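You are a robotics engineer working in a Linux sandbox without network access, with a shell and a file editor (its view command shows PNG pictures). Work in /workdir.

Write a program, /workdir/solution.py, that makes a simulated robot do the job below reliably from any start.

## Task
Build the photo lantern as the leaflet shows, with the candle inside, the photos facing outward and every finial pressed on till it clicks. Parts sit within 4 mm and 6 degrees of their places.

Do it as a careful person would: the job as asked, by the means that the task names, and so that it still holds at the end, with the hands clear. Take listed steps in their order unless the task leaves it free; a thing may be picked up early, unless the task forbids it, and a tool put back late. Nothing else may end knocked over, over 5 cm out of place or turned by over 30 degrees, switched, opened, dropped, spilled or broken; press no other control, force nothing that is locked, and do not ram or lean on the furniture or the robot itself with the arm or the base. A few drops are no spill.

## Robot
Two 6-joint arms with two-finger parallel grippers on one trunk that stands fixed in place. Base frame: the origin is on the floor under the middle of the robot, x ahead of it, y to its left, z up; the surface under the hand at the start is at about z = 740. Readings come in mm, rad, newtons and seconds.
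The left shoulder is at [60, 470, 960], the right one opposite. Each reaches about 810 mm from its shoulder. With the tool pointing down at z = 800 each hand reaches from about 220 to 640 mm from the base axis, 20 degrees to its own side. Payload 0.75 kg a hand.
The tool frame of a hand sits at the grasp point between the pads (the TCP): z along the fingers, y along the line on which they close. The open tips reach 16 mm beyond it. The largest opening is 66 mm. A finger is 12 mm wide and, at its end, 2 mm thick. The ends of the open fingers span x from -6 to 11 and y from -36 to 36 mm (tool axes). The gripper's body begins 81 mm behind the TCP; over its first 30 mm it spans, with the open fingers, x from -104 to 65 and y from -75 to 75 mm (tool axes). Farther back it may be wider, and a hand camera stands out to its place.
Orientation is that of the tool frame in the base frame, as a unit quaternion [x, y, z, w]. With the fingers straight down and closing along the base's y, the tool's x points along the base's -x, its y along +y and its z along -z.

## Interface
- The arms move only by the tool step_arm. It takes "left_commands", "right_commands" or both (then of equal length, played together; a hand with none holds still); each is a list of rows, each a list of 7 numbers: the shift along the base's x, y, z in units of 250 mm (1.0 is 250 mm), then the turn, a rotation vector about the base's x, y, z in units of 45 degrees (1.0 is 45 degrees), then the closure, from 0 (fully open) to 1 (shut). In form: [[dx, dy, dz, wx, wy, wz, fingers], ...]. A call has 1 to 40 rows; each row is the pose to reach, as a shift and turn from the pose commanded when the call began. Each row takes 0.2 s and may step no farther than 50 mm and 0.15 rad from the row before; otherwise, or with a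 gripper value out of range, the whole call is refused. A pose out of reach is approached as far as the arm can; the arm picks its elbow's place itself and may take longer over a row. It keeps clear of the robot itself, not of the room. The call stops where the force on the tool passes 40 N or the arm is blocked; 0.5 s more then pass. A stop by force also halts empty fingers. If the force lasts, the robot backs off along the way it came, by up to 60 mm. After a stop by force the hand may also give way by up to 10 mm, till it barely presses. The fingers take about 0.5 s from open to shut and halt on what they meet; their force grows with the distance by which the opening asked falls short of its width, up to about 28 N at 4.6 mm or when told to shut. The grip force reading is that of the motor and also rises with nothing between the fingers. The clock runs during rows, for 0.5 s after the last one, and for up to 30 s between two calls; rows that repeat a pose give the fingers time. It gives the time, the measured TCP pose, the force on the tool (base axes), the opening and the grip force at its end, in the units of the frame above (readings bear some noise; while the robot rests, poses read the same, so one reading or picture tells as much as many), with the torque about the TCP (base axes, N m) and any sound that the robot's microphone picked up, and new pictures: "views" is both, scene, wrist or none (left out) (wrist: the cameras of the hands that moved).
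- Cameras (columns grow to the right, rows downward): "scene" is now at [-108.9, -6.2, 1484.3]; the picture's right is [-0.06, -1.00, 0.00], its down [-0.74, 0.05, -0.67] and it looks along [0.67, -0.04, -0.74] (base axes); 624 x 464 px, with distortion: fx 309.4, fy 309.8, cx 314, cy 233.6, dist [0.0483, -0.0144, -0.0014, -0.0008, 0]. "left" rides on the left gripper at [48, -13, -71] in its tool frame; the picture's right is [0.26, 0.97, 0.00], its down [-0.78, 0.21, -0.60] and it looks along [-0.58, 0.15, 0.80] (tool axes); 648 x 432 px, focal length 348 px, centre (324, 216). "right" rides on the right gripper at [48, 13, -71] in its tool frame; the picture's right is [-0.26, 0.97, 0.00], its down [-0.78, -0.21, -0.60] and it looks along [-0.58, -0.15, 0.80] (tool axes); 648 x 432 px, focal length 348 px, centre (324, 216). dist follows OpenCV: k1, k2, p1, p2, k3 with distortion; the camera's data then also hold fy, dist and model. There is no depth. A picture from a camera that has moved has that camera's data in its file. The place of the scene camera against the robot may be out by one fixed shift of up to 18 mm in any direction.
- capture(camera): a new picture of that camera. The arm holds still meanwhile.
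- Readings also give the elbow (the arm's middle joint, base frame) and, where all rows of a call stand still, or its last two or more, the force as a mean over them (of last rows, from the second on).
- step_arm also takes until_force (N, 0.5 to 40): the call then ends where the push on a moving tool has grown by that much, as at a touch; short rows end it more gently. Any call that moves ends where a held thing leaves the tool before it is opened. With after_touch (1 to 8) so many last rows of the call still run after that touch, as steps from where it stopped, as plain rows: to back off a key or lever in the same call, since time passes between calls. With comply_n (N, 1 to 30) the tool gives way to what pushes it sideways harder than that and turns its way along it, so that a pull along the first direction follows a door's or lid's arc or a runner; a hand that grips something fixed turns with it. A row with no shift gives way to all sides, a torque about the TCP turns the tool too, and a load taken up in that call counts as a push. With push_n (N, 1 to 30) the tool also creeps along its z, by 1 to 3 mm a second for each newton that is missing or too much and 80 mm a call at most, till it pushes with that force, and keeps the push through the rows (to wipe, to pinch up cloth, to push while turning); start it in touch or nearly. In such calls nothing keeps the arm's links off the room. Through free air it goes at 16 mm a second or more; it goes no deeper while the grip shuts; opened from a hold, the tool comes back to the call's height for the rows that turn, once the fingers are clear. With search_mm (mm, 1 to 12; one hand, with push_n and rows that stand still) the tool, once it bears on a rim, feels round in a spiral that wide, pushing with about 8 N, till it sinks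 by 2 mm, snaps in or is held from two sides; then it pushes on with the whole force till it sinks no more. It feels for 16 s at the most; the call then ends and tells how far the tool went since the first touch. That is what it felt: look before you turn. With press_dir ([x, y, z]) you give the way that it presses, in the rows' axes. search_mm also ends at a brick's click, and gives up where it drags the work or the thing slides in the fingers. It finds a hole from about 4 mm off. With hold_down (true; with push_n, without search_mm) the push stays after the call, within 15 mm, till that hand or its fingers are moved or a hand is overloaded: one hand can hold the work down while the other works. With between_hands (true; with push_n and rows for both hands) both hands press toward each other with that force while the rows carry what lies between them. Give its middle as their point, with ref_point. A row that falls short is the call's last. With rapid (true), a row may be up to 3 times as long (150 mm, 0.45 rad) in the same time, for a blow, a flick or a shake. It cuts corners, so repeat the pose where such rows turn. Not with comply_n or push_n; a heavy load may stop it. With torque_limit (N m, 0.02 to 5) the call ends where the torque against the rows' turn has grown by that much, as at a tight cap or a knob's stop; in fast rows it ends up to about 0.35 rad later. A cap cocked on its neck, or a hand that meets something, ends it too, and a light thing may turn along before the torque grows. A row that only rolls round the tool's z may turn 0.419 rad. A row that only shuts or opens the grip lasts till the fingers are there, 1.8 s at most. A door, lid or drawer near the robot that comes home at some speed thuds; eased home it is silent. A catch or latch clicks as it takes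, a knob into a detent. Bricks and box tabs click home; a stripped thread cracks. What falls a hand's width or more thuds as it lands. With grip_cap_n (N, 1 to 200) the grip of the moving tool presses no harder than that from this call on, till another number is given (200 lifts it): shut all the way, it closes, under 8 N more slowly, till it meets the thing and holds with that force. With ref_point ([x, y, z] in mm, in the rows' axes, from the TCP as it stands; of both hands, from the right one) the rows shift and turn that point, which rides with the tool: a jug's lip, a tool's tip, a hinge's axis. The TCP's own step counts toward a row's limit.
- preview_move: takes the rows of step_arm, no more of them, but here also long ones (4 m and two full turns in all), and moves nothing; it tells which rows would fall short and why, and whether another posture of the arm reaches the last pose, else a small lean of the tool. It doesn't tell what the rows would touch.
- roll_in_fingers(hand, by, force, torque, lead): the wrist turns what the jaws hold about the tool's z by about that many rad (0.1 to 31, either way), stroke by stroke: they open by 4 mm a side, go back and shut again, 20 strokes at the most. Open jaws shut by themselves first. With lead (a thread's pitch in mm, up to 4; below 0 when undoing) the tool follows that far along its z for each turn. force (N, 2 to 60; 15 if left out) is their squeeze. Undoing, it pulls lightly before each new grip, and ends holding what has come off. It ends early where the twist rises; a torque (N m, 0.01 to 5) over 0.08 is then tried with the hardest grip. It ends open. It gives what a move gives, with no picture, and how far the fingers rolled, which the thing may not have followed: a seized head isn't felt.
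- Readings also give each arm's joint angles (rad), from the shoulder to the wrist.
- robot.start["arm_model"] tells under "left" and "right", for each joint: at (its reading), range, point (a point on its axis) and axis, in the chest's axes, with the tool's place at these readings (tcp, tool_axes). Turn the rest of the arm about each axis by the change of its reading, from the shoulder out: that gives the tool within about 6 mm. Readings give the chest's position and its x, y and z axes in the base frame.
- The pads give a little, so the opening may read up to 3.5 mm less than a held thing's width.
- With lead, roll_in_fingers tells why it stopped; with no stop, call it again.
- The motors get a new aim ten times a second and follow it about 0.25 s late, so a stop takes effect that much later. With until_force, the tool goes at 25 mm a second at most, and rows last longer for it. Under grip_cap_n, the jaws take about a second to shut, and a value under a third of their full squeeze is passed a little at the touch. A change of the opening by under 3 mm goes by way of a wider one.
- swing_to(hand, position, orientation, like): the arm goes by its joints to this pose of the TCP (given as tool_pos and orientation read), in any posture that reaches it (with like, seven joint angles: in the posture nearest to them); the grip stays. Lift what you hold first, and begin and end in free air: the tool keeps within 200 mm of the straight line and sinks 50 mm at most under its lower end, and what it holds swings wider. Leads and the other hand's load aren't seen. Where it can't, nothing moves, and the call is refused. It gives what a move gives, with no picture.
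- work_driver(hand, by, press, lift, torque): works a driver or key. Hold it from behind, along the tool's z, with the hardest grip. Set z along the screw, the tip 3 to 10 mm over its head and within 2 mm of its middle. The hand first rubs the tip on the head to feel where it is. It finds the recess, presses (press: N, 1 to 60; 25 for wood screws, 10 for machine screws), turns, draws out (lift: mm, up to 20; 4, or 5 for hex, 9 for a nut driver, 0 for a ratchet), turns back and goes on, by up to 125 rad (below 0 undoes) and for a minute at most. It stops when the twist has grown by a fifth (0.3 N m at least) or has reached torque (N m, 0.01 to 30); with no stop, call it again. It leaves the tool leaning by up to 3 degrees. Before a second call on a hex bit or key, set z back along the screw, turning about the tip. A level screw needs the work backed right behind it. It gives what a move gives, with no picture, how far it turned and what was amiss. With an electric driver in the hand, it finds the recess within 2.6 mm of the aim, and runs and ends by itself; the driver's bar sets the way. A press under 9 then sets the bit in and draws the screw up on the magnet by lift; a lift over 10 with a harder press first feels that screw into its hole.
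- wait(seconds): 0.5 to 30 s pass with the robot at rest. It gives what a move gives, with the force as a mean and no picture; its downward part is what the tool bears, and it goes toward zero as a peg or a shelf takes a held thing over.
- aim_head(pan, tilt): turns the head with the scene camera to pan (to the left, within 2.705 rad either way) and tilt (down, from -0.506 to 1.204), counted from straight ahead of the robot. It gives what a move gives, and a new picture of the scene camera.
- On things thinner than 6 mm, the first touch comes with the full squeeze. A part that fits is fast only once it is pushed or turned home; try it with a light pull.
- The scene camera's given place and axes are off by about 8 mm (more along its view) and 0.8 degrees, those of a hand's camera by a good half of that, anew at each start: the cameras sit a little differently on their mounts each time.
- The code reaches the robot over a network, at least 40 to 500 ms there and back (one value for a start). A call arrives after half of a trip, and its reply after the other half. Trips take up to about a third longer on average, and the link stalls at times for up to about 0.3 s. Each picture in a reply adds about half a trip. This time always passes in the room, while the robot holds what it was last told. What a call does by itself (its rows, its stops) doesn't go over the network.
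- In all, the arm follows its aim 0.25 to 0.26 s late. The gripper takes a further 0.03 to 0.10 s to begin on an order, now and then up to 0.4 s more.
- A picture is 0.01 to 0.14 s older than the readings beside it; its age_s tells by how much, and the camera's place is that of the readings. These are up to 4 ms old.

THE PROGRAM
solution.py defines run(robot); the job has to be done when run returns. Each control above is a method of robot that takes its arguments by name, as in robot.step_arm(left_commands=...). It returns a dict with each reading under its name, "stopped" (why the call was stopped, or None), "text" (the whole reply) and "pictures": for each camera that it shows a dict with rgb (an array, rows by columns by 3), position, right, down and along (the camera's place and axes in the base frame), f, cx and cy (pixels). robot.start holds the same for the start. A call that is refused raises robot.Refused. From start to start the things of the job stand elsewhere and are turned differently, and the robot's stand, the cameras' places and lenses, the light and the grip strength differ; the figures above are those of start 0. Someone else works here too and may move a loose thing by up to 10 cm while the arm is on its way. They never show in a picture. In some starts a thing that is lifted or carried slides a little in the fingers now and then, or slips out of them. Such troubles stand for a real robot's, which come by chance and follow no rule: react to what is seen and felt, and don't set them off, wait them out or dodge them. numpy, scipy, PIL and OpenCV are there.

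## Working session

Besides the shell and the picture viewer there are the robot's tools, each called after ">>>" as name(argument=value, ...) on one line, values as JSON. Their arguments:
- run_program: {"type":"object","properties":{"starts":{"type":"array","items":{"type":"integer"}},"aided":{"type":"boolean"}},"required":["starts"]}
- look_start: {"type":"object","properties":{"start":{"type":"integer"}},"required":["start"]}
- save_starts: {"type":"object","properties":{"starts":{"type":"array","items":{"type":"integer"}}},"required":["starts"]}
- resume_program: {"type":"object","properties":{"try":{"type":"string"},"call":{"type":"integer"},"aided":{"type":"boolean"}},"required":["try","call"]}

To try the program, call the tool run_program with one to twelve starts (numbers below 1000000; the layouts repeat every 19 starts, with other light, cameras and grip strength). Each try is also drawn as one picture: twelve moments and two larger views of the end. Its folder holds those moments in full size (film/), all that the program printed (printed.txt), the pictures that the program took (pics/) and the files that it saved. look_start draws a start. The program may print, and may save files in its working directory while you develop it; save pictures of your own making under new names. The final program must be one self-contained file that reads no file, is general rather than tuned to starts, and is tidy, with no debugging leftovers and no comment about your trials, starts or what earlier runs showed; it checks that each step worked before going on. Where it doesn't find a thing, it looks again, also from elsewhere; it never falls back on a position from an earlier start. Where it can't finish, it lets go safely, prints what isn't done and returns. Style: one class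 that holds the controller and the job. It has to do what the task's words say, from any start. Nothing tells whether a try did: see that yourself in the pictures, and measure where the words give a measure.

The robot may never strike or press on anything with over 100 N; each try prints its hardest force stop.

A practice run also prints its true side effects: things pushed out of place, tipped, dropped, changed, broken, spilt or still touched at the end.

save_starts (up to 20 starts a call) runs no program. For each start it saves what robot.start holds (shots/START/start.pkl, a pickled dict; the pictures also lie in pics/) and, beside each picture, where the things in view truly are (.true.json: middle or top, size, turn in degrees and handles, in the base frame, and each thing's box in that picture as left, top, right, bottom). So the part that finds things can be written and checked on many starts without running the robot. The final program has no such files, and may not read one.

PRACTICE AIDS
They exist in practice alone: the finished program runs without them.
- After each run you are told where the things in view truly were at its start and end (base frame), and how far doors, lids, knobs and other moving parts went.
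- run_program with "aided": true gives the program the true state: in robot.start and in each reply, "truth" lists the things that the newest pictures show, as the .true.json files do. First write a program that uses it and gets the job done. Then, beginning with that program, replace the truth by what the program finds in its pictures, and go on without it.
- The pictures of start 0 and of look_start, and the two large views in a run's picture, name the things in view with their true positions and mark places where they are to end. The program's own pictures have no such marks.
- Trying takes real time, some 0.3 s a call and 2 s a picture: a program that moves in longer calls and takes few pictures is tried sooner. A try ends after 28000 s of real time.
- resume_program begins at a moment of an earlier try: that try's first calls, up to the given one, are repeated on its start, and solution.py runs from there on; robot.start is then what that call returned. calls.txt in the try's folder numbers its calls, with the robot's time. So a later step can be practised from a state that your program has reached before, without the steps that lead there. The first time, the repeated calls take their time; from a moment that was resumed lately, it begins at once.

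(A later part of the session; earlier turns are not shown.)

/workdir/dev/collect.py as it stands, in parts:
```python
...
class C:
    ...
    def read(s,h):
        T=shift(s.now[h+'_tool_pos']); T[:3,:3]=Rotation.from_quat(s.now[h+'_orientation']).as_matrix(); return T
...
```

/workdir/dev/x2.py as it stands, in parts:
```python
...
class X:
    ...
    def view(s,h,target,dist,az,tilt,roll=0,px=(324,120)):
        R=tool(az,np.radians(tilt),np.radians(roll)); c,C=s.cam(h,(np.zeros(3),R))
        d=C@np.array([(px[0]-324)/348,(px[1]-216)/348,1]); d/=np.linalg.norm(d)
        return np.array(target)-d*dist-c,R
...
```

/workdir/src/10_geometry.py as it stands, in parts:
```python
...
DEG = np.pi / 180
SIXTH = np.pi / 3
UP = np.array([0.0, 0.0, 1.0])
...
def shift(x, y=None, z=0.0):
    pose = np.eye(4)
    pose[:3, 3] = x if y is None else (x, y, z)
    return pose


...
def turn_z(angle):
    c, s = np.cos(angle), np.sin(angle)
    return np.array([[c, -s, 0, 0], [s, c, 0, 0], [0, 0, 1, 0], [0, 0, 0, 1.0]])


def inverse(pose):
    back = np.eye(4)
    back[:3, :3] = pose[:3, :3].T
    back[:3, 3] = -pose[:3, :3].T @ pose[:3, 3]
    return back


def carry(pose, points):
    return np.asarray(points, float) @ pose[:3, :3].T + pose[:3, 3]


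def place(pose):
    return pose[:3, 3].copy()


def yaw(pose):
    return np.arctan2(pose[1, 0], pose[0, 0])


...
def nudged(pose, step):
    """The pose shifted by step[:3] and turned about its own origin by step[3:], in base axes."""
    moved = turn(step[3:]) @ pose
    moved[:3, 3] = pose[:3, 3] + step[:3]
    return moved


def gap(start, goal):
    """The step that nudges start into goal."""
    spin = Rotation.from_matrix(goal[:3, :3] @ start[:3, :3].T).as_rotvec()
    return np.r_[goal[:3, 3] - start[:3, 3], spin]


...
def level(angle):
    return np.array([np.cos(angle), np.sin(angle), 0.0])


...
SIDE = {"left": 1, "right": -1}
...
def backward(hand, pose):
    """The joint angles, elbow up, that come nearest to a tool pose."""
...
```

```bash
cd /workdir && cat > src/20_parts.py <<'E'


# ---------------------------------------------------------------- the parts, each with its origin under its middle

TABLE = 740.0
BASE_HEIGHT, TOP_HEIGHT, KNOB_HEIGHT, RACK_HEIGHT = 23.5, 6.0, 20.0, 24.0
HOLE_DEPTH, RECESS_DEPTH = 17.5, 5.0
PLATE_RADIUS, HOLE_CIRCLE, SLOT_LENGTH = 100.0, 82.0, 65.6
SLOT_CIRCLE = HOLE_CIRCLE * np.cos(SIXTH / 2)
PILLAR_SHOULDER, PILLAR_LENGTH, PILLAR_PITCH = 114.0, 133.0, 44.0
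SLIDE_WIDTH, SLIDE_THICKNESS, SLIDE_BODY, SLIDE_LENGTH = 64.0, 3.2, 115.0, 127.0
TAB_WIDTH, TAB_THICKNESS = 44.0, 8.0
CANDLE_RADIUS, CANDLE_BODY, CANDLE_LENGTH = 20.5, 52.0, 68.0
FINIAL_RADIUS, FINIAL_LENGTH = 9.0, 25.0


def lathe(profile, sides=32):
    """The corners of a convex solid of revolution, from (radius, height) pairs."""
    return np.array([r * level(2 * np.pi * k / sides) + z * UP for r, z in profile for k in range(sides)])


def block(length, width, low, high):
    return np.array(list(product((-length / 2, length / 2), (-width / 2, width / 2), (low, high))))


def plate_rims(height, hole_radius, slot_width, recess_radius=0.0):
    """Points on the edges of a plate's upper face, each with the direction in which the face ends."""
    rims = []
    for k in range(6):
        corner, out, along = level(k * SIXTH), level((k + 0.5) * SIXTH), level((k + 2) * SIXTH)
        rims += [(out * PLATE_RADIUS * np.cos(SIXTH / 2) + along * s, out) for s in np.linspace(-46, 46, 16)]
        rims += [(corner * HOLE_CIRCLE + level(a) * hole_radius, -level(a)) for a in np.arange(12) * SIXTH / 2]
        for side in (1, -1):
            rims += [(out * (SLOT_CIRCLE + side * slot_width / 2) + along * s, -side * out)
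                     for s in np.linspace(-29, 29, 12)]
            rims += [(out * (SLOT_CIRCLE + s) + along * side * SLOT_LENGTH / 2, -side * along) for s in (-0.6, 0.6)]
    if recess_radius:
        rims += [(level(a) * recess_radius, -level(a)) for a in np.arange(30) * SIXTH / 5]
    rims = np.array(rims)
    rims[:, 0, 2] = height
    return rims


def shape(colour, *solids, rims=None):
    return SimpleNamespace(colour=colour, solids=solids, rims=rims)


BASE = shape("wood", lathe([(PLATE_RADIUS, 0), (PLATE_RADIUS, BASE_HEIGHT)], 6),
             rims=plate_rims(BASE_HEIGHT, 6.15, 6.0, 21.5))
TOP = shape("wood", lathe([(PLATE_RADIUS, 0), (PLATE_RADIUS, TOP_HEIGHT)], 6),
            lathe([(22, TOP_HEIGHT), (22, TOP_HEIGHT + KNOB_HEIGHT)], 6), rims=plate_rims(TOP_HEIGHT, 4.25, 4.3))
PILLAR = shape("brown", lathe([(5, 0), (6, 1), (6, PILLAR_SHOULDER)]),
               lathe([(3.5, PILLAR_SHOULDER), (3.5, PILLAR_LENGTH - 6), (0.8, PILLAR_LENGTH)], 16))
CANDLE = shape("white", lathe([(CANDLE_RADIUS, 0), (CANDLE_RADIUS, CANDLE_BODY)], 48))
FINIAL = shape("gold", lathe([(FINIAL_RADIUS, 0), (FINIAL_RADIUS, 12), (7.5, 17), (4.5, 22), (1, FINIAL_LENGTH)], 24))
SLIDES = {colour: shape(colour, block(SLIDE_WIDTH, SLIDE_THICKNESS, 0, SLIDE_BODY),
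                        block(TAB_WIDTH, TAB_THICKNESS, SLIDE_BODY, SLIDE_LENGTH))
          for colour in ("blue", "orange", "green")}
E
cat > src/30_vision.py <<'E'


# ---------------------------------------------------------------- seeing

MAT_TINT = np.array([-0.39, 0.0, -0.20])


def make_view(picture, pose=None):
    """A picture made ready for measuring: free of distortion and with its colours told against the mat's."""
    rgb = np.asarray(picture["rgb"], np.float32)
    f, centre = picture["f"], np.array([picture["cx"], picture["cy"]], float) - 0.5
    if picture.get("dist") is not None:
        given = np.array([[f, 0, centre[0]], [0, picture.get("fy", f), centre[1]], [0, 0, 1]])
        square = np.array([[f, 0, centre[0]], [0, f, centre[1]], [0, 0, 1]])
        rgb = cv2.undistort(rgb, given, np.asarray(picture["dist"], float), None, square)
    if pose is None:
        pose = shift(picture["position"])
        axes = np.stack([picture["right"], picture["down"], picture["along"]], 1)
        pose[:3, :3] = Rotation.from_matrix(axes).as_matrix()
    logs = np.log(cv2.GaussianBlur(rgb, (0, 0), 0.6) + 2)
    mat = (2 * logs[..., 1] - logs[..., 0] - logs[..., 2] > 0.35) & (logs[..., 1] > logs[..., 0] + 0.15) & (rgb[..., 1] > 30)
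    logs -= np.median(logs[mat], 0) if mat.sum() > 3000 else np.log(95) + MAT_TINT
    logs += MAT_TINT.astype(np.float32)
    return SimpleNamespace(rgb=rgb, f=f, centre=centre, pose=pose, maps={}, hidden=np.zeros(rgb.shape[:2], np.uint8),
                           red=logs[..., 0] - logs[..., 1], blue=logs[..., 2] - logs[..., 1], light=logs[..., 1])


def likeness(view, colour):
    """How much each pixel looks like a colour, from 0 to 1."""
    if colour not in view.maps:
        result = np.ones(view.light.shape, np.float32)
        for (to_red, to_blue, to_light), none, full in COLOURS[colour]:
            value = to_red * view.red + to_blue * view.blue + to_light * view.light
            result = np.minimum(result, np.clip((value - none) / (full - none), 0, 1))
        view.maps[colour] = result.astype(np.float32)
    return view.maps[colour]


def project(view, points):
    local = carry(inverse(view.pose), points)
    return local[..., :2] / np.maximum(local[..., 2:], 1.0) * view.f + view.centre


def on_plane(view, pixels, height):
    """The points at a height that show in these pixels."""
    pixels = np.asarray(pixels, float)
    rays = np.concatenate([(pixels - view.centre) / view.f, np.ones_like(pixels[..., :1])], -1) @ view.pose[:3, :3].T
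    return place(view.pose) + rays * ((height - view.pose[2, 3]) / np.minimum(rays[..., 2:], -1e-3))


def sample(image, pixels, outside=np.nan):
    flat = np.asarray(pixels, np.float32).reshape(-1, 2)
    padded = np.resize(flat, (-(-len(flat) // 1024), 1024, 2))
    values = cv2.remap(image, padded, None, cv2.INTER_LINEAR, borderValue=(outside,) * 4)
    return values.reshape((-1,) + image.shape[2:])[:len(flat)].reshape(np.shape(pixels)[:-1] + image.shape[2:])


def cover(view, solids, margin=2):
    """The pixels that the hand's own fingers or these convex solids hide."""
    mask = view.hidden.copy()
    for corners in solids:
        corners = corners[carry(inverse(view.pose), corners)[:, 2] > 5]
        if len(corners) > 2:
            hull = cv2.convexHull(np.round(np.clip(project(view, corners), -5e3, 5e3)).astype(np.int32))
            cv2.fillConvexPoly(mask, hull, 1)
    return cv2.dilate(mask, np.ones((2 * margin + 1,) * 2, np.uint8))


def solids_of(model, pose):
    return [carry(pose, corners) for corners in model.solids]


def outline(view, model, pose):
    """Points of a part (in its own frame) that lie on edges in the picture, and the outward normals there."""
    if model.rims is not None:
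        points, out = model.rims[:, 0], model.rims[:, 1]
        here = project(view, carry(pose, points))
        along = project(view, carry(pose, points + 0.1 * np.cross(out, UP))) - here
        normals = along[:, ::-1] * [1, -1] / (np.linalg.norm(along, axis=1, keepdims=True) + 1e-9)
        return points, normals * np.sign(((project(view, carry(pose, points + 0.1 * out)) - here) * normals).sum(1))[:, None]
    pixels = [project(view, corners).astype(np.float32) for corners in solids_of(model, pose)]
    hulls = [cv2.convexHull(p, returnPoints=False)[:, 0] for p in pixels]
    points, normals = [], []
    for k, (corners, hull) in enumerate(zip(model.solids, hulls)):
        start, end = pixels[k][hull], pixels[k][np.roll(hull, -1)]
        lengths = np.linalg.norm(end - start, axis=1) + 1e-9
        ends = np.cumsum(lengths)
        count = int(np.clip(ends[-1] / 3, 16, 220))
        stations = (np.arange(count) + 0.5) / count * ends[-1]
        edge = np.searchsorted(ends, stations)
        share = 1 - (ends[edge] - stations) / lengths[edge]
        depth = np.maximum(carry(inverse(view.pose) @ pose, corners)[:, 2], 1.0)
        near, far = hull[edge], np.roll(hull, -1)[edge]
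        at = start[edge] + share[:, None] * (end - start)[edge]
        share = share * depth[near] / (share * depth[near] + (1 - share) * depth[far])
        normal = ((end - start) / lengths[:, None])[edge][:, ::-1] * [1, -1]
        normal *= np.sign(((at - pixels[k].mean(0)) * normal).sum(1))[:, None]
        free = np.ones(count, bool)
        for other in set(range(len(hulls))) - {k}:
            free &= [cv2.pointPolygonTest(pixels[other][hulls[other]], tuple(map(float, p)), True) < -1.5 for p in at]
        points.append((corners[near] + share[:, None] * (corners[far] - corners[near]))[free])
        normals.append(normal[free])
    return np.concatenate(points), np.concatenate(normals)


def find_edges(view, model, pixels, normals, reach):
    """How far along each normal the part's colour ends, and whether it does so there."""
    offsets = np.arange(-reach - 2.5, reach + 2.6, 0.5)
    spots = pixels[:, None] + normals[:, None] * offsets[:, None]
    like = sample(view.light * 1.6 if model.rims is not None else likeness(view, model.colour), spots)
    rgb = sample(view.rgb, spots)
    n = len(offsets) - 10
    drop = sum(like[:, k:k + n] - like[:, 10 - k:10 - k + n] for k in (1, 2, 3)) / 3
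    slope = np.linalg.norm(rgb[:, 2:] - rgb[:, :-2], axis=2)
    slope = np.nan_to_num(slope + np.roll(slope, 1, 1) / 2 + np.roll(slope, -1, 1) / 2) / 2
    score = np.nan_to_num(np.clip(drop, 0, 1)) * np.sqrt(slope[:, 4:-4]) * np.exp(-0.5 * (offsets[5:-5] / (reach + 1)) ** 2)
    rows, best = np.arange(len(pixels)), score.argmax(1)
    peak = best + 4 + np.stack([slope[rows, best + 4 + k] for k in range(-2, 3)], 1).argmax(1) - 2
    a, b, c = slope[rows, peak - 1], slope[rows, peak], slope[rows, peak + 1]
    found = offsets[peak + 1] + 0.5 * np.clip(0.5 * (a - c) / np.minimum(a - 2 * b + c, -1e-6), -1, 1)
    return found, (np.nan_to_num(drop[rows, best]) > 0.2) & (b > 3)


def spread(shifts, turns, axes=None):
    """A pose's covariance from its doubt along and about three axes (the base's, or those of a pose)."""
    frame = np.kron(np.eye(2), np.eye(3) if axes is None else axes[:3, :3])
    return frame @ np.diag(np.r_[np.broadcast_to(shifts, 3), np.broadcast_to(turns, 3) * DEG] ** 2) @ frame.T


def fit(view, model, guess, doubt, hidden=None, start=None, reaches=(8, 5, 3, 2, 1.5, 1.5)):
    """Moves a part's edges onto those in the picture, weighed against a guess and its covariance."""
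    pose, prior = (guess if start is None else start), np.linalg.inv(doubt)
    hidden = cover(view, []) if hidden is None else hidden
    result = SimpleNamespace(pose=pose, doubt=doubt, share=0.0, count=0, seen=0)
    for reach in reaches:
        points, normals = outline(view, model, pose)
        pixels = project(view, carry(pose, points))
        shown = (sample(hidden, pixels, 1) == 0) & (sample(hidden, pixels + 3 * normals, 1) == 0)
        if shown.sum() < 8:
            return result
        points, normals, pixels = points[shown], normals[shown], pixels[shown]
        offsets, good = find_edges(view, model, pixels, normals, reach)
        targets = pixels + normals * offsets[:, None]
        scale = max(0.45, reach / 4)
        for _ in range(4):
            world = carry(pose, points)
            local = carry(inverse(view.pose), world)
            misses = ((targets - project(view, world)) * normals).sum(1)
            slopes = np.c_[normals, -(normals * local[:, :2]).sum(1) / local[:, 2]] * (view.f / local[:, 2:]) @ view.pose[:3, :3].T
            jacobian = np.c_[slopes, np.cross(world - place(pose), slopes)]
            weights = good / (1 + (misses / scale) ** 2) ** 2 / scale ** 2 * min(1.0, 80 / len(points))
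            information = jacobian.T @ (jacobian * weights[:, None]) + prior
            pose = nudged(pose, np.linalg.solve(information, jacobian.T @ (weights * misses) + prior @ gap(pose, guess)))
        agree = good & (np.abs(misses) < 1.0)
        result = SimpleNamespace(pose=pose, doubt=np.linalg.inv(information), share=agree.mean(), count=int(agree.sum()),
                                 seen=len(points), pixels=targets, agree=agree, misses=misses, points=points)
    return result


def best_shift(view, model, pose, reach, hidden):
    """Slides a part's outline over the picture. Gives how well it matches at best and the pixels' shift there."""
    if model.rims is not None:
        model = SimpleNamespace(colour=model.colour, rims=model.rims[np.linalg.norm(model.rims[:, 0, :2], axis=1) > 86.5]
                                [np.linalg.norm(model.rims[np.linalg.norm(model.rims[:, 0, :2], axis=1) > 86.5][:, 0, :2], axis=1) > 0])
    return model


COLOURS = {
    "wood": [((1, 0, 0), 0.0, 0.1), ((0, -1, 0), 0.1, 0.2), ((0, 0, 1), 0.15, 0.45)],
}
E
cat > tmp/load.py <<'E'
import pickle,glob,sys,time
for f in sorted(glob.glob('/workdir/src/[123]*.py')): exec(open(f).read())
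np.set_printoptions(linewidth=220,suppress=True,precision=2)
def load(f):
    d=pickle.load(open(f,'rb')); h=d['hand']
    if h in SIDE:
        T=shift(d['state'][h+'_tool_pos']); T[:3,:3]=Rotation.from_quat(d['state'][h+'_orientation']).as_matrix(); d['read']=T; d['q']=backward(h,T)
    return d
def truth(run,n): 
    T=pickle.load(open(glob.glob(run+'/00_*.pkl')[0],'rb'))['truth']; return [t for t in T if n in t['name']]
def tpose(t): return shift(t['centre'][0],t['centre'][1],t['foot_top_z'][0])@turn_z(t['yaw']*DEG)
def draw(view,fits=(),lines=(),sc=1):
    im=np.clip(view.rgb[...,::-1],0,255).astype(np.uint8).copy()
    if sc!=1: im=cv2.resize(im,None,fx=sc,fy=sc,interpolation=cv2.INTER_CUBIC)
    for model,pose in lines:
        p,n=outline(view,model,pose)
        for u in (project(view,carry(pose,p))+.5)*sc-.5: cv2.circle(im,(int(round(u[0])),int(round(u[1]))),0 if sc<2 else 1,(255,255,0),-1)
    for r in fits:
        if hasattr(r,'pixels'):
            for u,a in zip((r.pixels+.5)*sc-.5,r.agree): cv2.circle(im,(int(round(u[0])),int(round(u[1]))),1,(0,255,0) if a else (0,0,255),-1)
    return im if view.rgb.shape[0]!=432 else im[::-1,::-1].copy()
def sheet(ims,cols=3,sc=1.,out='/workdir/tmp/a.png'):
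    ims=[cv2.resize(i,None,fx=sc,fy=sc,interpolation=cv2.INTER_AREA) if sc!=1 else i for i in ims]
    H=max(i.shape[0] for i in ims);W=max(i.shape[1] for i in ims); ims=[cv2.copyMakeBorder(i,0,H-i.shape[0],0,W-i.shape[1],0) for i in ims]
    while len(ims)%cols: ims.append(ims[0]*0)
    cv2.imwrite(out,np.vstack([np.hstack(ims[i:i+cols]) for i in range(0,len(ims),cols)]))
RUNS=sorted(glob.glob('/workdir/runs/012_*'))
E
cat > tmp/c1.py <<'E'
exec(open('/workdir/tmp/load.py').read())
ims=[]
for run in RUNS[:3]:
  for pat in ('00_*','*prack*','*srack*'):
    d=load(glob.glob(run+'/'+pat+'.pkl')[0]); v=make_view(d)
    if pat!='00_*': 
        im=np.zeros((400,400,3),np.uint8)+128; s=(slice(None,None,2),)*2
        x=np.clip(v.red[s]*130+180,0,399).astype(int); y=np.clip(200-v.blue[s]*130,0,399).astype(int); im[y,x]=np.clip(v.rgb[s][...,::-1],0,255)
        im2=np.zeros((400,400,3),np.uint8)+128; y=np.clip(150-v.light[s]*130,0,399).astype(int); im2[y,x]=np.clip(v.rgb[s][...,::-1],0,255)
        for i,c in((im,200),(im2,150)):
            for k in np.arange(-1.5,2,.5): cv2.line(i,(int(180+130*k),0),(int(180+130*k),399),(0,0,0) if k==0 else (100,100,100),1); cv2.line(i,(0,int(c-130*k)),(399,int(c-130*k)),(0,0,0) if k==0 else (100,100,100),1)
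        ims+=[im,im2]
sheet(ims,4)
E
python tmp/c1.py
```

```text
(no output)
```

View /workdir/tmp/a.png

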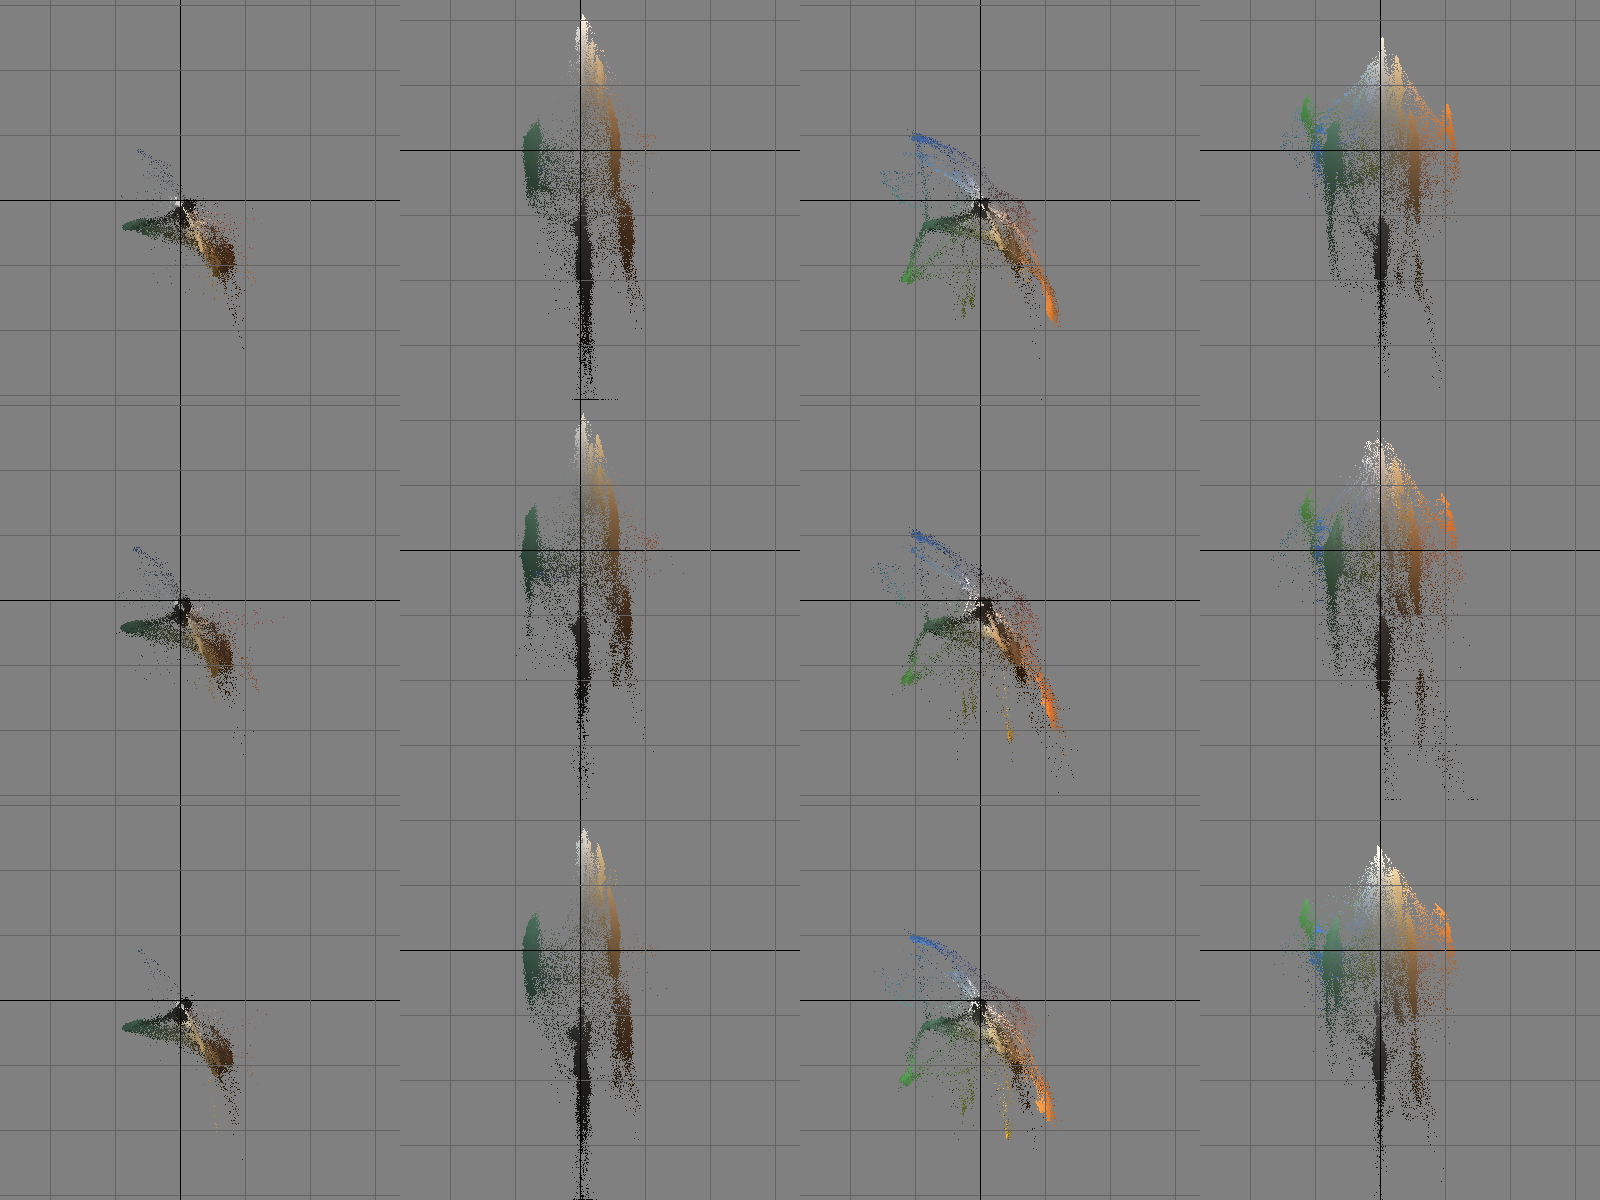

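```bash
cd /workdir && python - <<'E'
s=open('src/30_vision.py').read()
s=s[:s.index('def best_shift')]
s=s.replace('''MAT_TINT = np.array([-0.39, 0.0, -0.20])
''','''MAT_TINT = np.array([-0.39, 0.0, -0.20])
RED, BLUE, LIGHT, WARM = (1, 0, 0), (0, 1, 0), (0, 0, 1), (1, 0.3, 0)
COLOURS = {  # ramps (measure, its value for "not at all", its value for "fully"), all of which must hold
    "mat": [(RED, -0.15, -0.28), (BLUE, -0.45, -0.33), (BLUE, 0.1, -0.03)],
    "wood": [(RED, 0.0, 0.07), (RED, 0.3, 0.21), (BLUE, -0.1, -0.19), (BLUE, -0.62, -0.5), (LIGHT, 0.1, 0.45)],
    "rack": [(RED, 0.12, 0.2), (RED, 0.45, 0.35), (BLUE, -0.66, -0.54), (LIGHT, -0.6, -0.3), (LIGHT, 0.65, 0.4)],
    "brown": [(RED, 0.02, 0.24), (BLUE, -0.8, -0.62), (LIGHT, 0.6, -0.5)],
    "white": [(RED, -0.16, -0.05), (RED, 0.13, 0.06), (BLUE, -0.33, -0.22), (BLUE, 0.1, 0.03), (LIGHT, 0.0, 0.5)],
    "gold": [(RED, -0.1, 0.08), (WARM, 0.2, 0.08), (BLUE, -0.42, -0.75)],
    "blue": [(RED, -0.1, -0.3), (BLUE, 0.05, 0.35)],
    "orange": [(RED, 0.25, 0.42), (BLUE, -0.42, -0.65)],
    "green": [(RED, -0.25, -0.42), (BLUE, -0.28, -0.5)],
}
''')
s=s.replace('''    if colour not in view.maps:
        result''','''    if colour == "card":
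        return np.maximum.reduce([likeness(view, name) for name in SLIDES])
    if colour not in view.maps:
        result''')
s+='''def poses_around(pose, span, step, turns=(0.0,), lifts=(0.0,)):
    """Poses on a level grid round a pose, each also turned about the upright and lifted."""
    line = np.arange(-np.floor(span / step), np.floor(span / step) + 1) * step
    spots = np.array([(x, y, z) for x in line for y in line for z in lifts if np.hypot(x, y) <= span + 1e-6])
    return poses_at(place(pose) + spots, [turn_z(angle) @ pose for angle in turns])


def poses_at(spots, attitudes):
    poses = np.tile(np.array(attitudes), (len(spots), 1, 1))
    poses[:, :3, 3] = np.repeat(spots, len(attitudes), axis=0)
    return poses


def match(view, group, poses, hidden=None, depth=2.5):
    """Scores poses of a group of (model, pose in the group) by the colours just in and outside their outlines."""
    hidden = cover(view, []) if hidden is None else hidden
    usual, scores = poses[len(poses) // 2], np.zeros(len(poses))
    for model, local in group:
        points, normals = outline(view, model, usual @ local)
        if model.rims is not None:
            rim = np.linalg.norm(points[:, :2], axis=1) > 80
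            rim &= (points * model.rims[:, 1]).sum(1) > 86
            points, normals = points[rim], normals[rim]
        keep = slice(None, None, max(1, len(points) * len(group) // 100))
        world, normals = carry(usual @ local, points[keep]), normals[keep]
        across = normals @ view.pose[:3, :2].T * carry(inverse(view.pose), world)[:, 2:] * depth / view.f
        like = cv2.GaussianBlur(likeness(view, model.colour), (0, 0), depth / 2)
        like[hidden > 0] = np.nan
        inner, outer = (sample(like, project(view, carry(inverse(usual), world + side * across)
                                             @ poses[:, :3, :3].transpose(0, 2, 1) + poses[:, None, :3, 3]))
                        for side in (-1, 1))
        scores += np.nan_to_num(inner - outer).mean(1) / len(group)
    return scores


def best_match(view, group, poses, hidden=None, depth=2.5):
    scores = match(view, group, poses, hidden, depth)
    return poses[scores.argmax()], scores.max()


def alone(model):
    return [(model, np.eye(4))]


def mat_outline(view):
    """The corners of the mat on the table."""
    mask = cv2.morphologyEx((likeness(view, "mat") > 0.5).astype(np.uint8), cv2.MORPH_OPEN, np.ones((3, 3)))
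    _, labels, stats, _ = cv2.connectedComponentsWithStats(mask)
    rows, columns = np.nonzero(labels == 1 + stats[1:, cv2.CC_STAT_AREA].argmax())
    return on_plane(view, cv2.convexHull(np.c_[columns, rows].astype(np.int32))[:, 0], TABLE)


def inside(corners, point):
    """How far a point lies inside a level polygon; below 0 outside."""
    return cv2.pointPolygonTest(corners[:, :2].astype(np.float32), (float(point[0]), float(point[1])), True)


def candidates(view, mat, group, colour, height, turns, count, spacing, hidden=None):
    """The best poses, with scores, of a group that stands somewhere on the mat and shows a colour at a height."""
    spots = np.array([(x, y, TABLE) for x in np.arange(mat[:, 0].min(), 800, 7.0) for y in np.arange(-750, 750, 7.0)])
    like = cv2.dilate(likeness(view, colour), np.ones((3, 3)))
    spots = spots[sample(like, project(view, spots + height * UP), 0) > 0.5]
    spots = spots[[inside(mat, spot) > 0 for spot in spots]] if len(spots) else spots
    if not len(spots):
        return []
    poses = poses_at(spots, [turn_z(angle) for angle in turns])
    scores, found = match(view, group, poses, hidden, 1.2), []
    while len(found) < count and scores.max() > 0:
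        top = poses[scores.argmax()]
        spins = np.linspace(-4, 4, 9) * DEG if len(turns) > 1 else (0.0,)
        found.append(best_match(view, group, poses_around(top, 8, 2, spins), hidden, 1.2))
        scores[np.linalg.norm(poses[:, :3, 3] - place(top), axis=1) < spacing] = 0
    return found
'''
open('src/30_vision.py','w').write(s)
s=open('src/20_parts.py').read()
s+='''ANY_SLIDE = shape("card", *SLIDES["blue"].solids)
PILLAR_RACK = shape("rack", block(270, 50, 0, RACK_HEIGHT))
SLIDE_RACK = shape("rack", block(280, 130, 0, RACK_HEIGHT))
PILLAR_PLACES = [shift((k - 2.5) * PILLAR_PITCH, 0, 6) for k in range(6)]
SLIDE_PLACES = [shift(x, y, 6) for y in (-38, 38) for x in (-90, 0, 90)]
'''
open('src/20_parts.py','w').write(s)
E
cat > tmp/s1.py <<'E'
exec(open('/workdir/tmp/load.py').read())
ims=[]
for run in RUNS:
    d=load(glob.glob(run+'/00_*.pkl')[0]); t0=time.time(); v=make_view(d); mat=mat_outline(v)
    pl=candidates(v,mat,alone(BASE),'wood',23,np.arange(0,60,10)*DEG,3,150)
    pr=candidates(v,mat,[(PILLAR,p) for p in PILLAR_PLACES]+[(PILLAR_RACK,np.eye(4))]*2,'rack',20,np.arange(-135,-44,6)*DEG,2,150)
    sr=candidates(v,mat,[(ANY_SLIDE,p) for p in SLIDE_PLACES],'rack',20,np.arange(-135,-44,6)*DEG,2,150)
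    ca=candidates(v,mat,alone(CANDLE),'white',30,[0],3,40)
    fi=candidates(v,mat,alone(FINIAL),'gold',12,[0],9,25)
    f=lambda L:' '.join('(%d %d %d: %.2f)'%(p[0,3],p[1,3],yaw(p)/DEG,s) for p,s in L)
    tr=lambda n:np.mean([t['centre'][:2]+[t['yaw']] for t in truth(run,n)],0).round()
    print(run[-2:],'%.1fs'%(time.time()-t0),'plates',f(pl),tr('base'),tr('top'),'\n  pr',f(pr),tr('pillar'),'sr',f(sr),tr('slide'),'\n  ca',f(ca),tr('candle'),'fi',[round(s,2) for p,s in fi])
    L=[(BASE,p) for p,s in pl[:2]]+[(PILLAR,pr[0][0]@p) for p in PILLAR_PLACES]+[(PILLAR_RACK,pr[0][0])]+[(ANY_SLIDE,sr[0][0]@p) for p in SLIDE_PLACES]+[(SLIDE_RACK,sr[0][0]),(CANDLE,ca[0][0])]+[(FINIAL,p) for p,s in fi if s>.25]
    ims.append(draw(v,lines=L,sc=2.5)[430:800,330:1230])
sheet(ims,2)
E
python tmp/s1.py
```

```text
19 1.4s plates (370 281 18: 0.75) (538 -62 33: 0.77) (333 -179 29: 0.13) [532. -58.  34.] [ 376.  290. -101.] 
  pr (543 256 -90: 0.32) (484 -349 -98: 0.13) [534. 257. -91.] sr (559 -269 -97: 0.17) (529 -444 -100: 0.15) [ 541. -352.  -99.] 
  ca (326 -199 0: 0.79) (769 -251 0: 0.40) (739 134 0: 0.43) [ 322. -192.   43.] fi [np.float64(0.62), np.float64(0.59), np.float64(0.6), np.float64(0.6), np.float64(0.59), np.float64(0.57), np.float64(0.46), np.float64(0.36), np.float64(0.11)]
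20 1.5s plates (392 484 35: 0.81) (546 81 44: 0.70) (707 110 41: 0.10) [536.  90. -16.] [397. 496. -84.] 
  pr (595 382 -67: 0.35) (464 -225 -95: 0.12) [583. 384. -69.] sr (534 -138 -91: 0.18) (518 -316 -96: 0.16) [ 520. -210.  -93.] 
  ca (474 270 0: 0.77) (709 -10 0: 0.38) (739 137 0: 0.32) [465. 274.  50.] fi [np.float64(0.66), np.float64(0.66), np.float64(0.64), np.float64(0.64), np.float64(0.62), np.float64(0.64), np.float64(0.46), np.float64(0.16), np.float64(0.2)]
21 1.5s plates (308 277 1: 0.84) (511 13 0: 0.78) (278 -576 28: 0.11) [518.  11.   0.] [329. 273.   0.] 
  pr (496 328 -96: 0.45) (385 -256 -88: 0.11) [500. 317. -97.] sr (420 -330 -89: 0.19) (422 -147 -89: 0.16) [ 430. -236.  -88.] 
  ca (590 321 0: 0.52) (667 153 0: 0.42) (706 -239 0: 0.39) [592. 309. -75.] fi [np.float64(0.76), np.float64(0.74), np.float64(0.7), np.float64(0.74), np.float64(0.72), np.float64(0.52), np.float64(0.19), np.float64(0.2), np.float64(0.16)]
22 1.4s plates (443 -53 -2: 0.84) (352 335 26: 0.70) (660 -157 24: 0.09) [442. -51.  -1.] [362. 345. 147.] 
  pr (575 195 -90: 0.32) (405 -274 -100: 0.12) [567. 193. -90.] sr (445 -220 -99: 0.18) (413 -395 -100: 0.17) [ 430. -306.  -99.] 
  ca (370 92 0: 0.77) (693 172 0: 0.48) (688 121 0: 0.40) [368.  95. -29.] fi [np.float64(0.61), np.float64(0.61), np.float64(0.72), np.float64(0.58), np.float64(0.35), np.float64(0.19), np.float64(0.66), np.float64(0.15), np.float64(0.12)]
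24 1.1s plates (436 550 41: 0.72) (523 179 -3: 0.74) (382 -8 24: 0.10) [513. 171. 177.] [442. 547. 100.] 
  pr (606 444 -88: 0.30) (495 -146 -98: 0.13) [591. 427. -89.] sr (541 -232 -101: 0.19) (570 -53 -98: 0.20) [ 546. -142.  -97.] 
  ca (702 304 0: 0.75) (793 223 0: 0.36) (783 267 0: 0.40) [685. 292. -97.] fi [np.float64(0.62), np.float64(0.6), np.float64(0.62), np.float64(0.57), np.float64(0.58), np.float64(0.56), np.float64(0.16), np.float64(0.15), np.float64(0.11)]
27 1.2s plates (380 106 0: 0.80) (385 332 29: 0.84) (727 99 17: 0.10) [375. 106. 180.] [392. 335. -90.] 
  pr (606 386 -83: 0.32) (492 -218 -92: 0.15) [597. 381. -84.] sr (560 -125 -89: 0.19) (551 -305 -94: 0.17) [ 550. -207.  -91.] 
  ca (550 113 0: 0.78) (738 347 0: 0.50) (705 -38 0: 0.44) [542. 113. 119.] fi [np.float64(0.66), np.float64(0.68), np.float64(0.61), np.float64(0.63), np.float64(0.59), np.float64(0.62), np.float64(0.45), np.float64(0.17), np.float64(0.16)]
28 1.2s plates (400 394 10: 0.84) (570 -8 32: 0.66) (348 -66 29: 0.12) [548.  -6. -28.] [ 400.  401. -170.] 
  pr (626 274 -81: 0.30) (439 -307 -90: 0.16) [604. 269. -83.] sr (503 -395 -90: 0.16) (504 -213 -90: 0.16) [ 477. -295.  -90.] 
  ca (350 -45 0: 0.77) (747 -113 0: 0.43) (798 230 0: 0.33) [ 331.  -42. -155.] fi [np.float64(0.63), np.float64(0.63), np.float64(0.56), np.float64(0.65), np.float64(0.59), np.float64(0.49), np.float64(0.38), np.float64(0.2), np.float64(0.09)]
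31 1.0s plates (340 400 33: 0.82) (465 11 28: 0.65) (631 -7 28: 0.08) [482.  13. -90.] [ 369.  397. -145.] 
  pr (584 265 -80: 0.39) (384 -272 -91: 0.12) [598. 262. -84.] sr (416 -382 -91: 0.18) (430 -199 -96: 0.14) [ 440. -280.  -92.] 
  ca (631 -36 0: 0.68) (705 204 0: 0.54) (780 -162 0: 0.36) [641. -30. -25.] fi [np.float64(0.7), np.float64(0.73), np.float64(0.73), np.float64(0.76), np.float64(0.54), np.float64(0.66), np.float64(0.2), np.float64(0.13), np.float64(0.1)]
32 1.3s plates (443 62 -2: 0.81) (350 456 40: 0.76) (584 -21 -1: 0.12) [446.  71.  -2.] [366. 470. -19.] 
  pr (628 282 -97: 0.45) (413 -211 -90: 0.16) [628. 288. -98.] sr (476 -118 -90: 0.19) (472 -300 -91: 0.19) [ 478. -195.  -90.] 
  ca (616 -13 0: 0.73) (747 277 0: 0.45) (735 -113 0: 0.42) [615.  -1.  54.] fi [np.float64(0.74), np.float64(0.72), np.float64(0.7), np.float64(0.72), np.float64(0.67), np.float64(0.37), np.float64(0.17), np.float64(0.14), np.float64(0.12)]
33 1.3s plates (348 426 46: 0.76) (493 150 32: 0.83) (290 124 29: 0.14) [497. 148. 153.] [360. 431. -14.] 
  pr (586 421 -92: 0.40) (386 -146 -91: 0.13) [586. 417. -92.] sr (421 -55 -92: 0.22) (416 -234 -91: 0.20) [ 427. -145.  -90.] 
  ca (293 102 0: 0.80) (665 11 0: 0.42) (694 384 0: 0.32) [299. 100. 150.] fi [np.float64(0.72), np.float64(0.74), np.float64(0.71), np.float64(0.57), np.float64(0.54), np.float64(0.31), np.float64(0.19), np.float64(0.13), np.float64(0.13)]
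```

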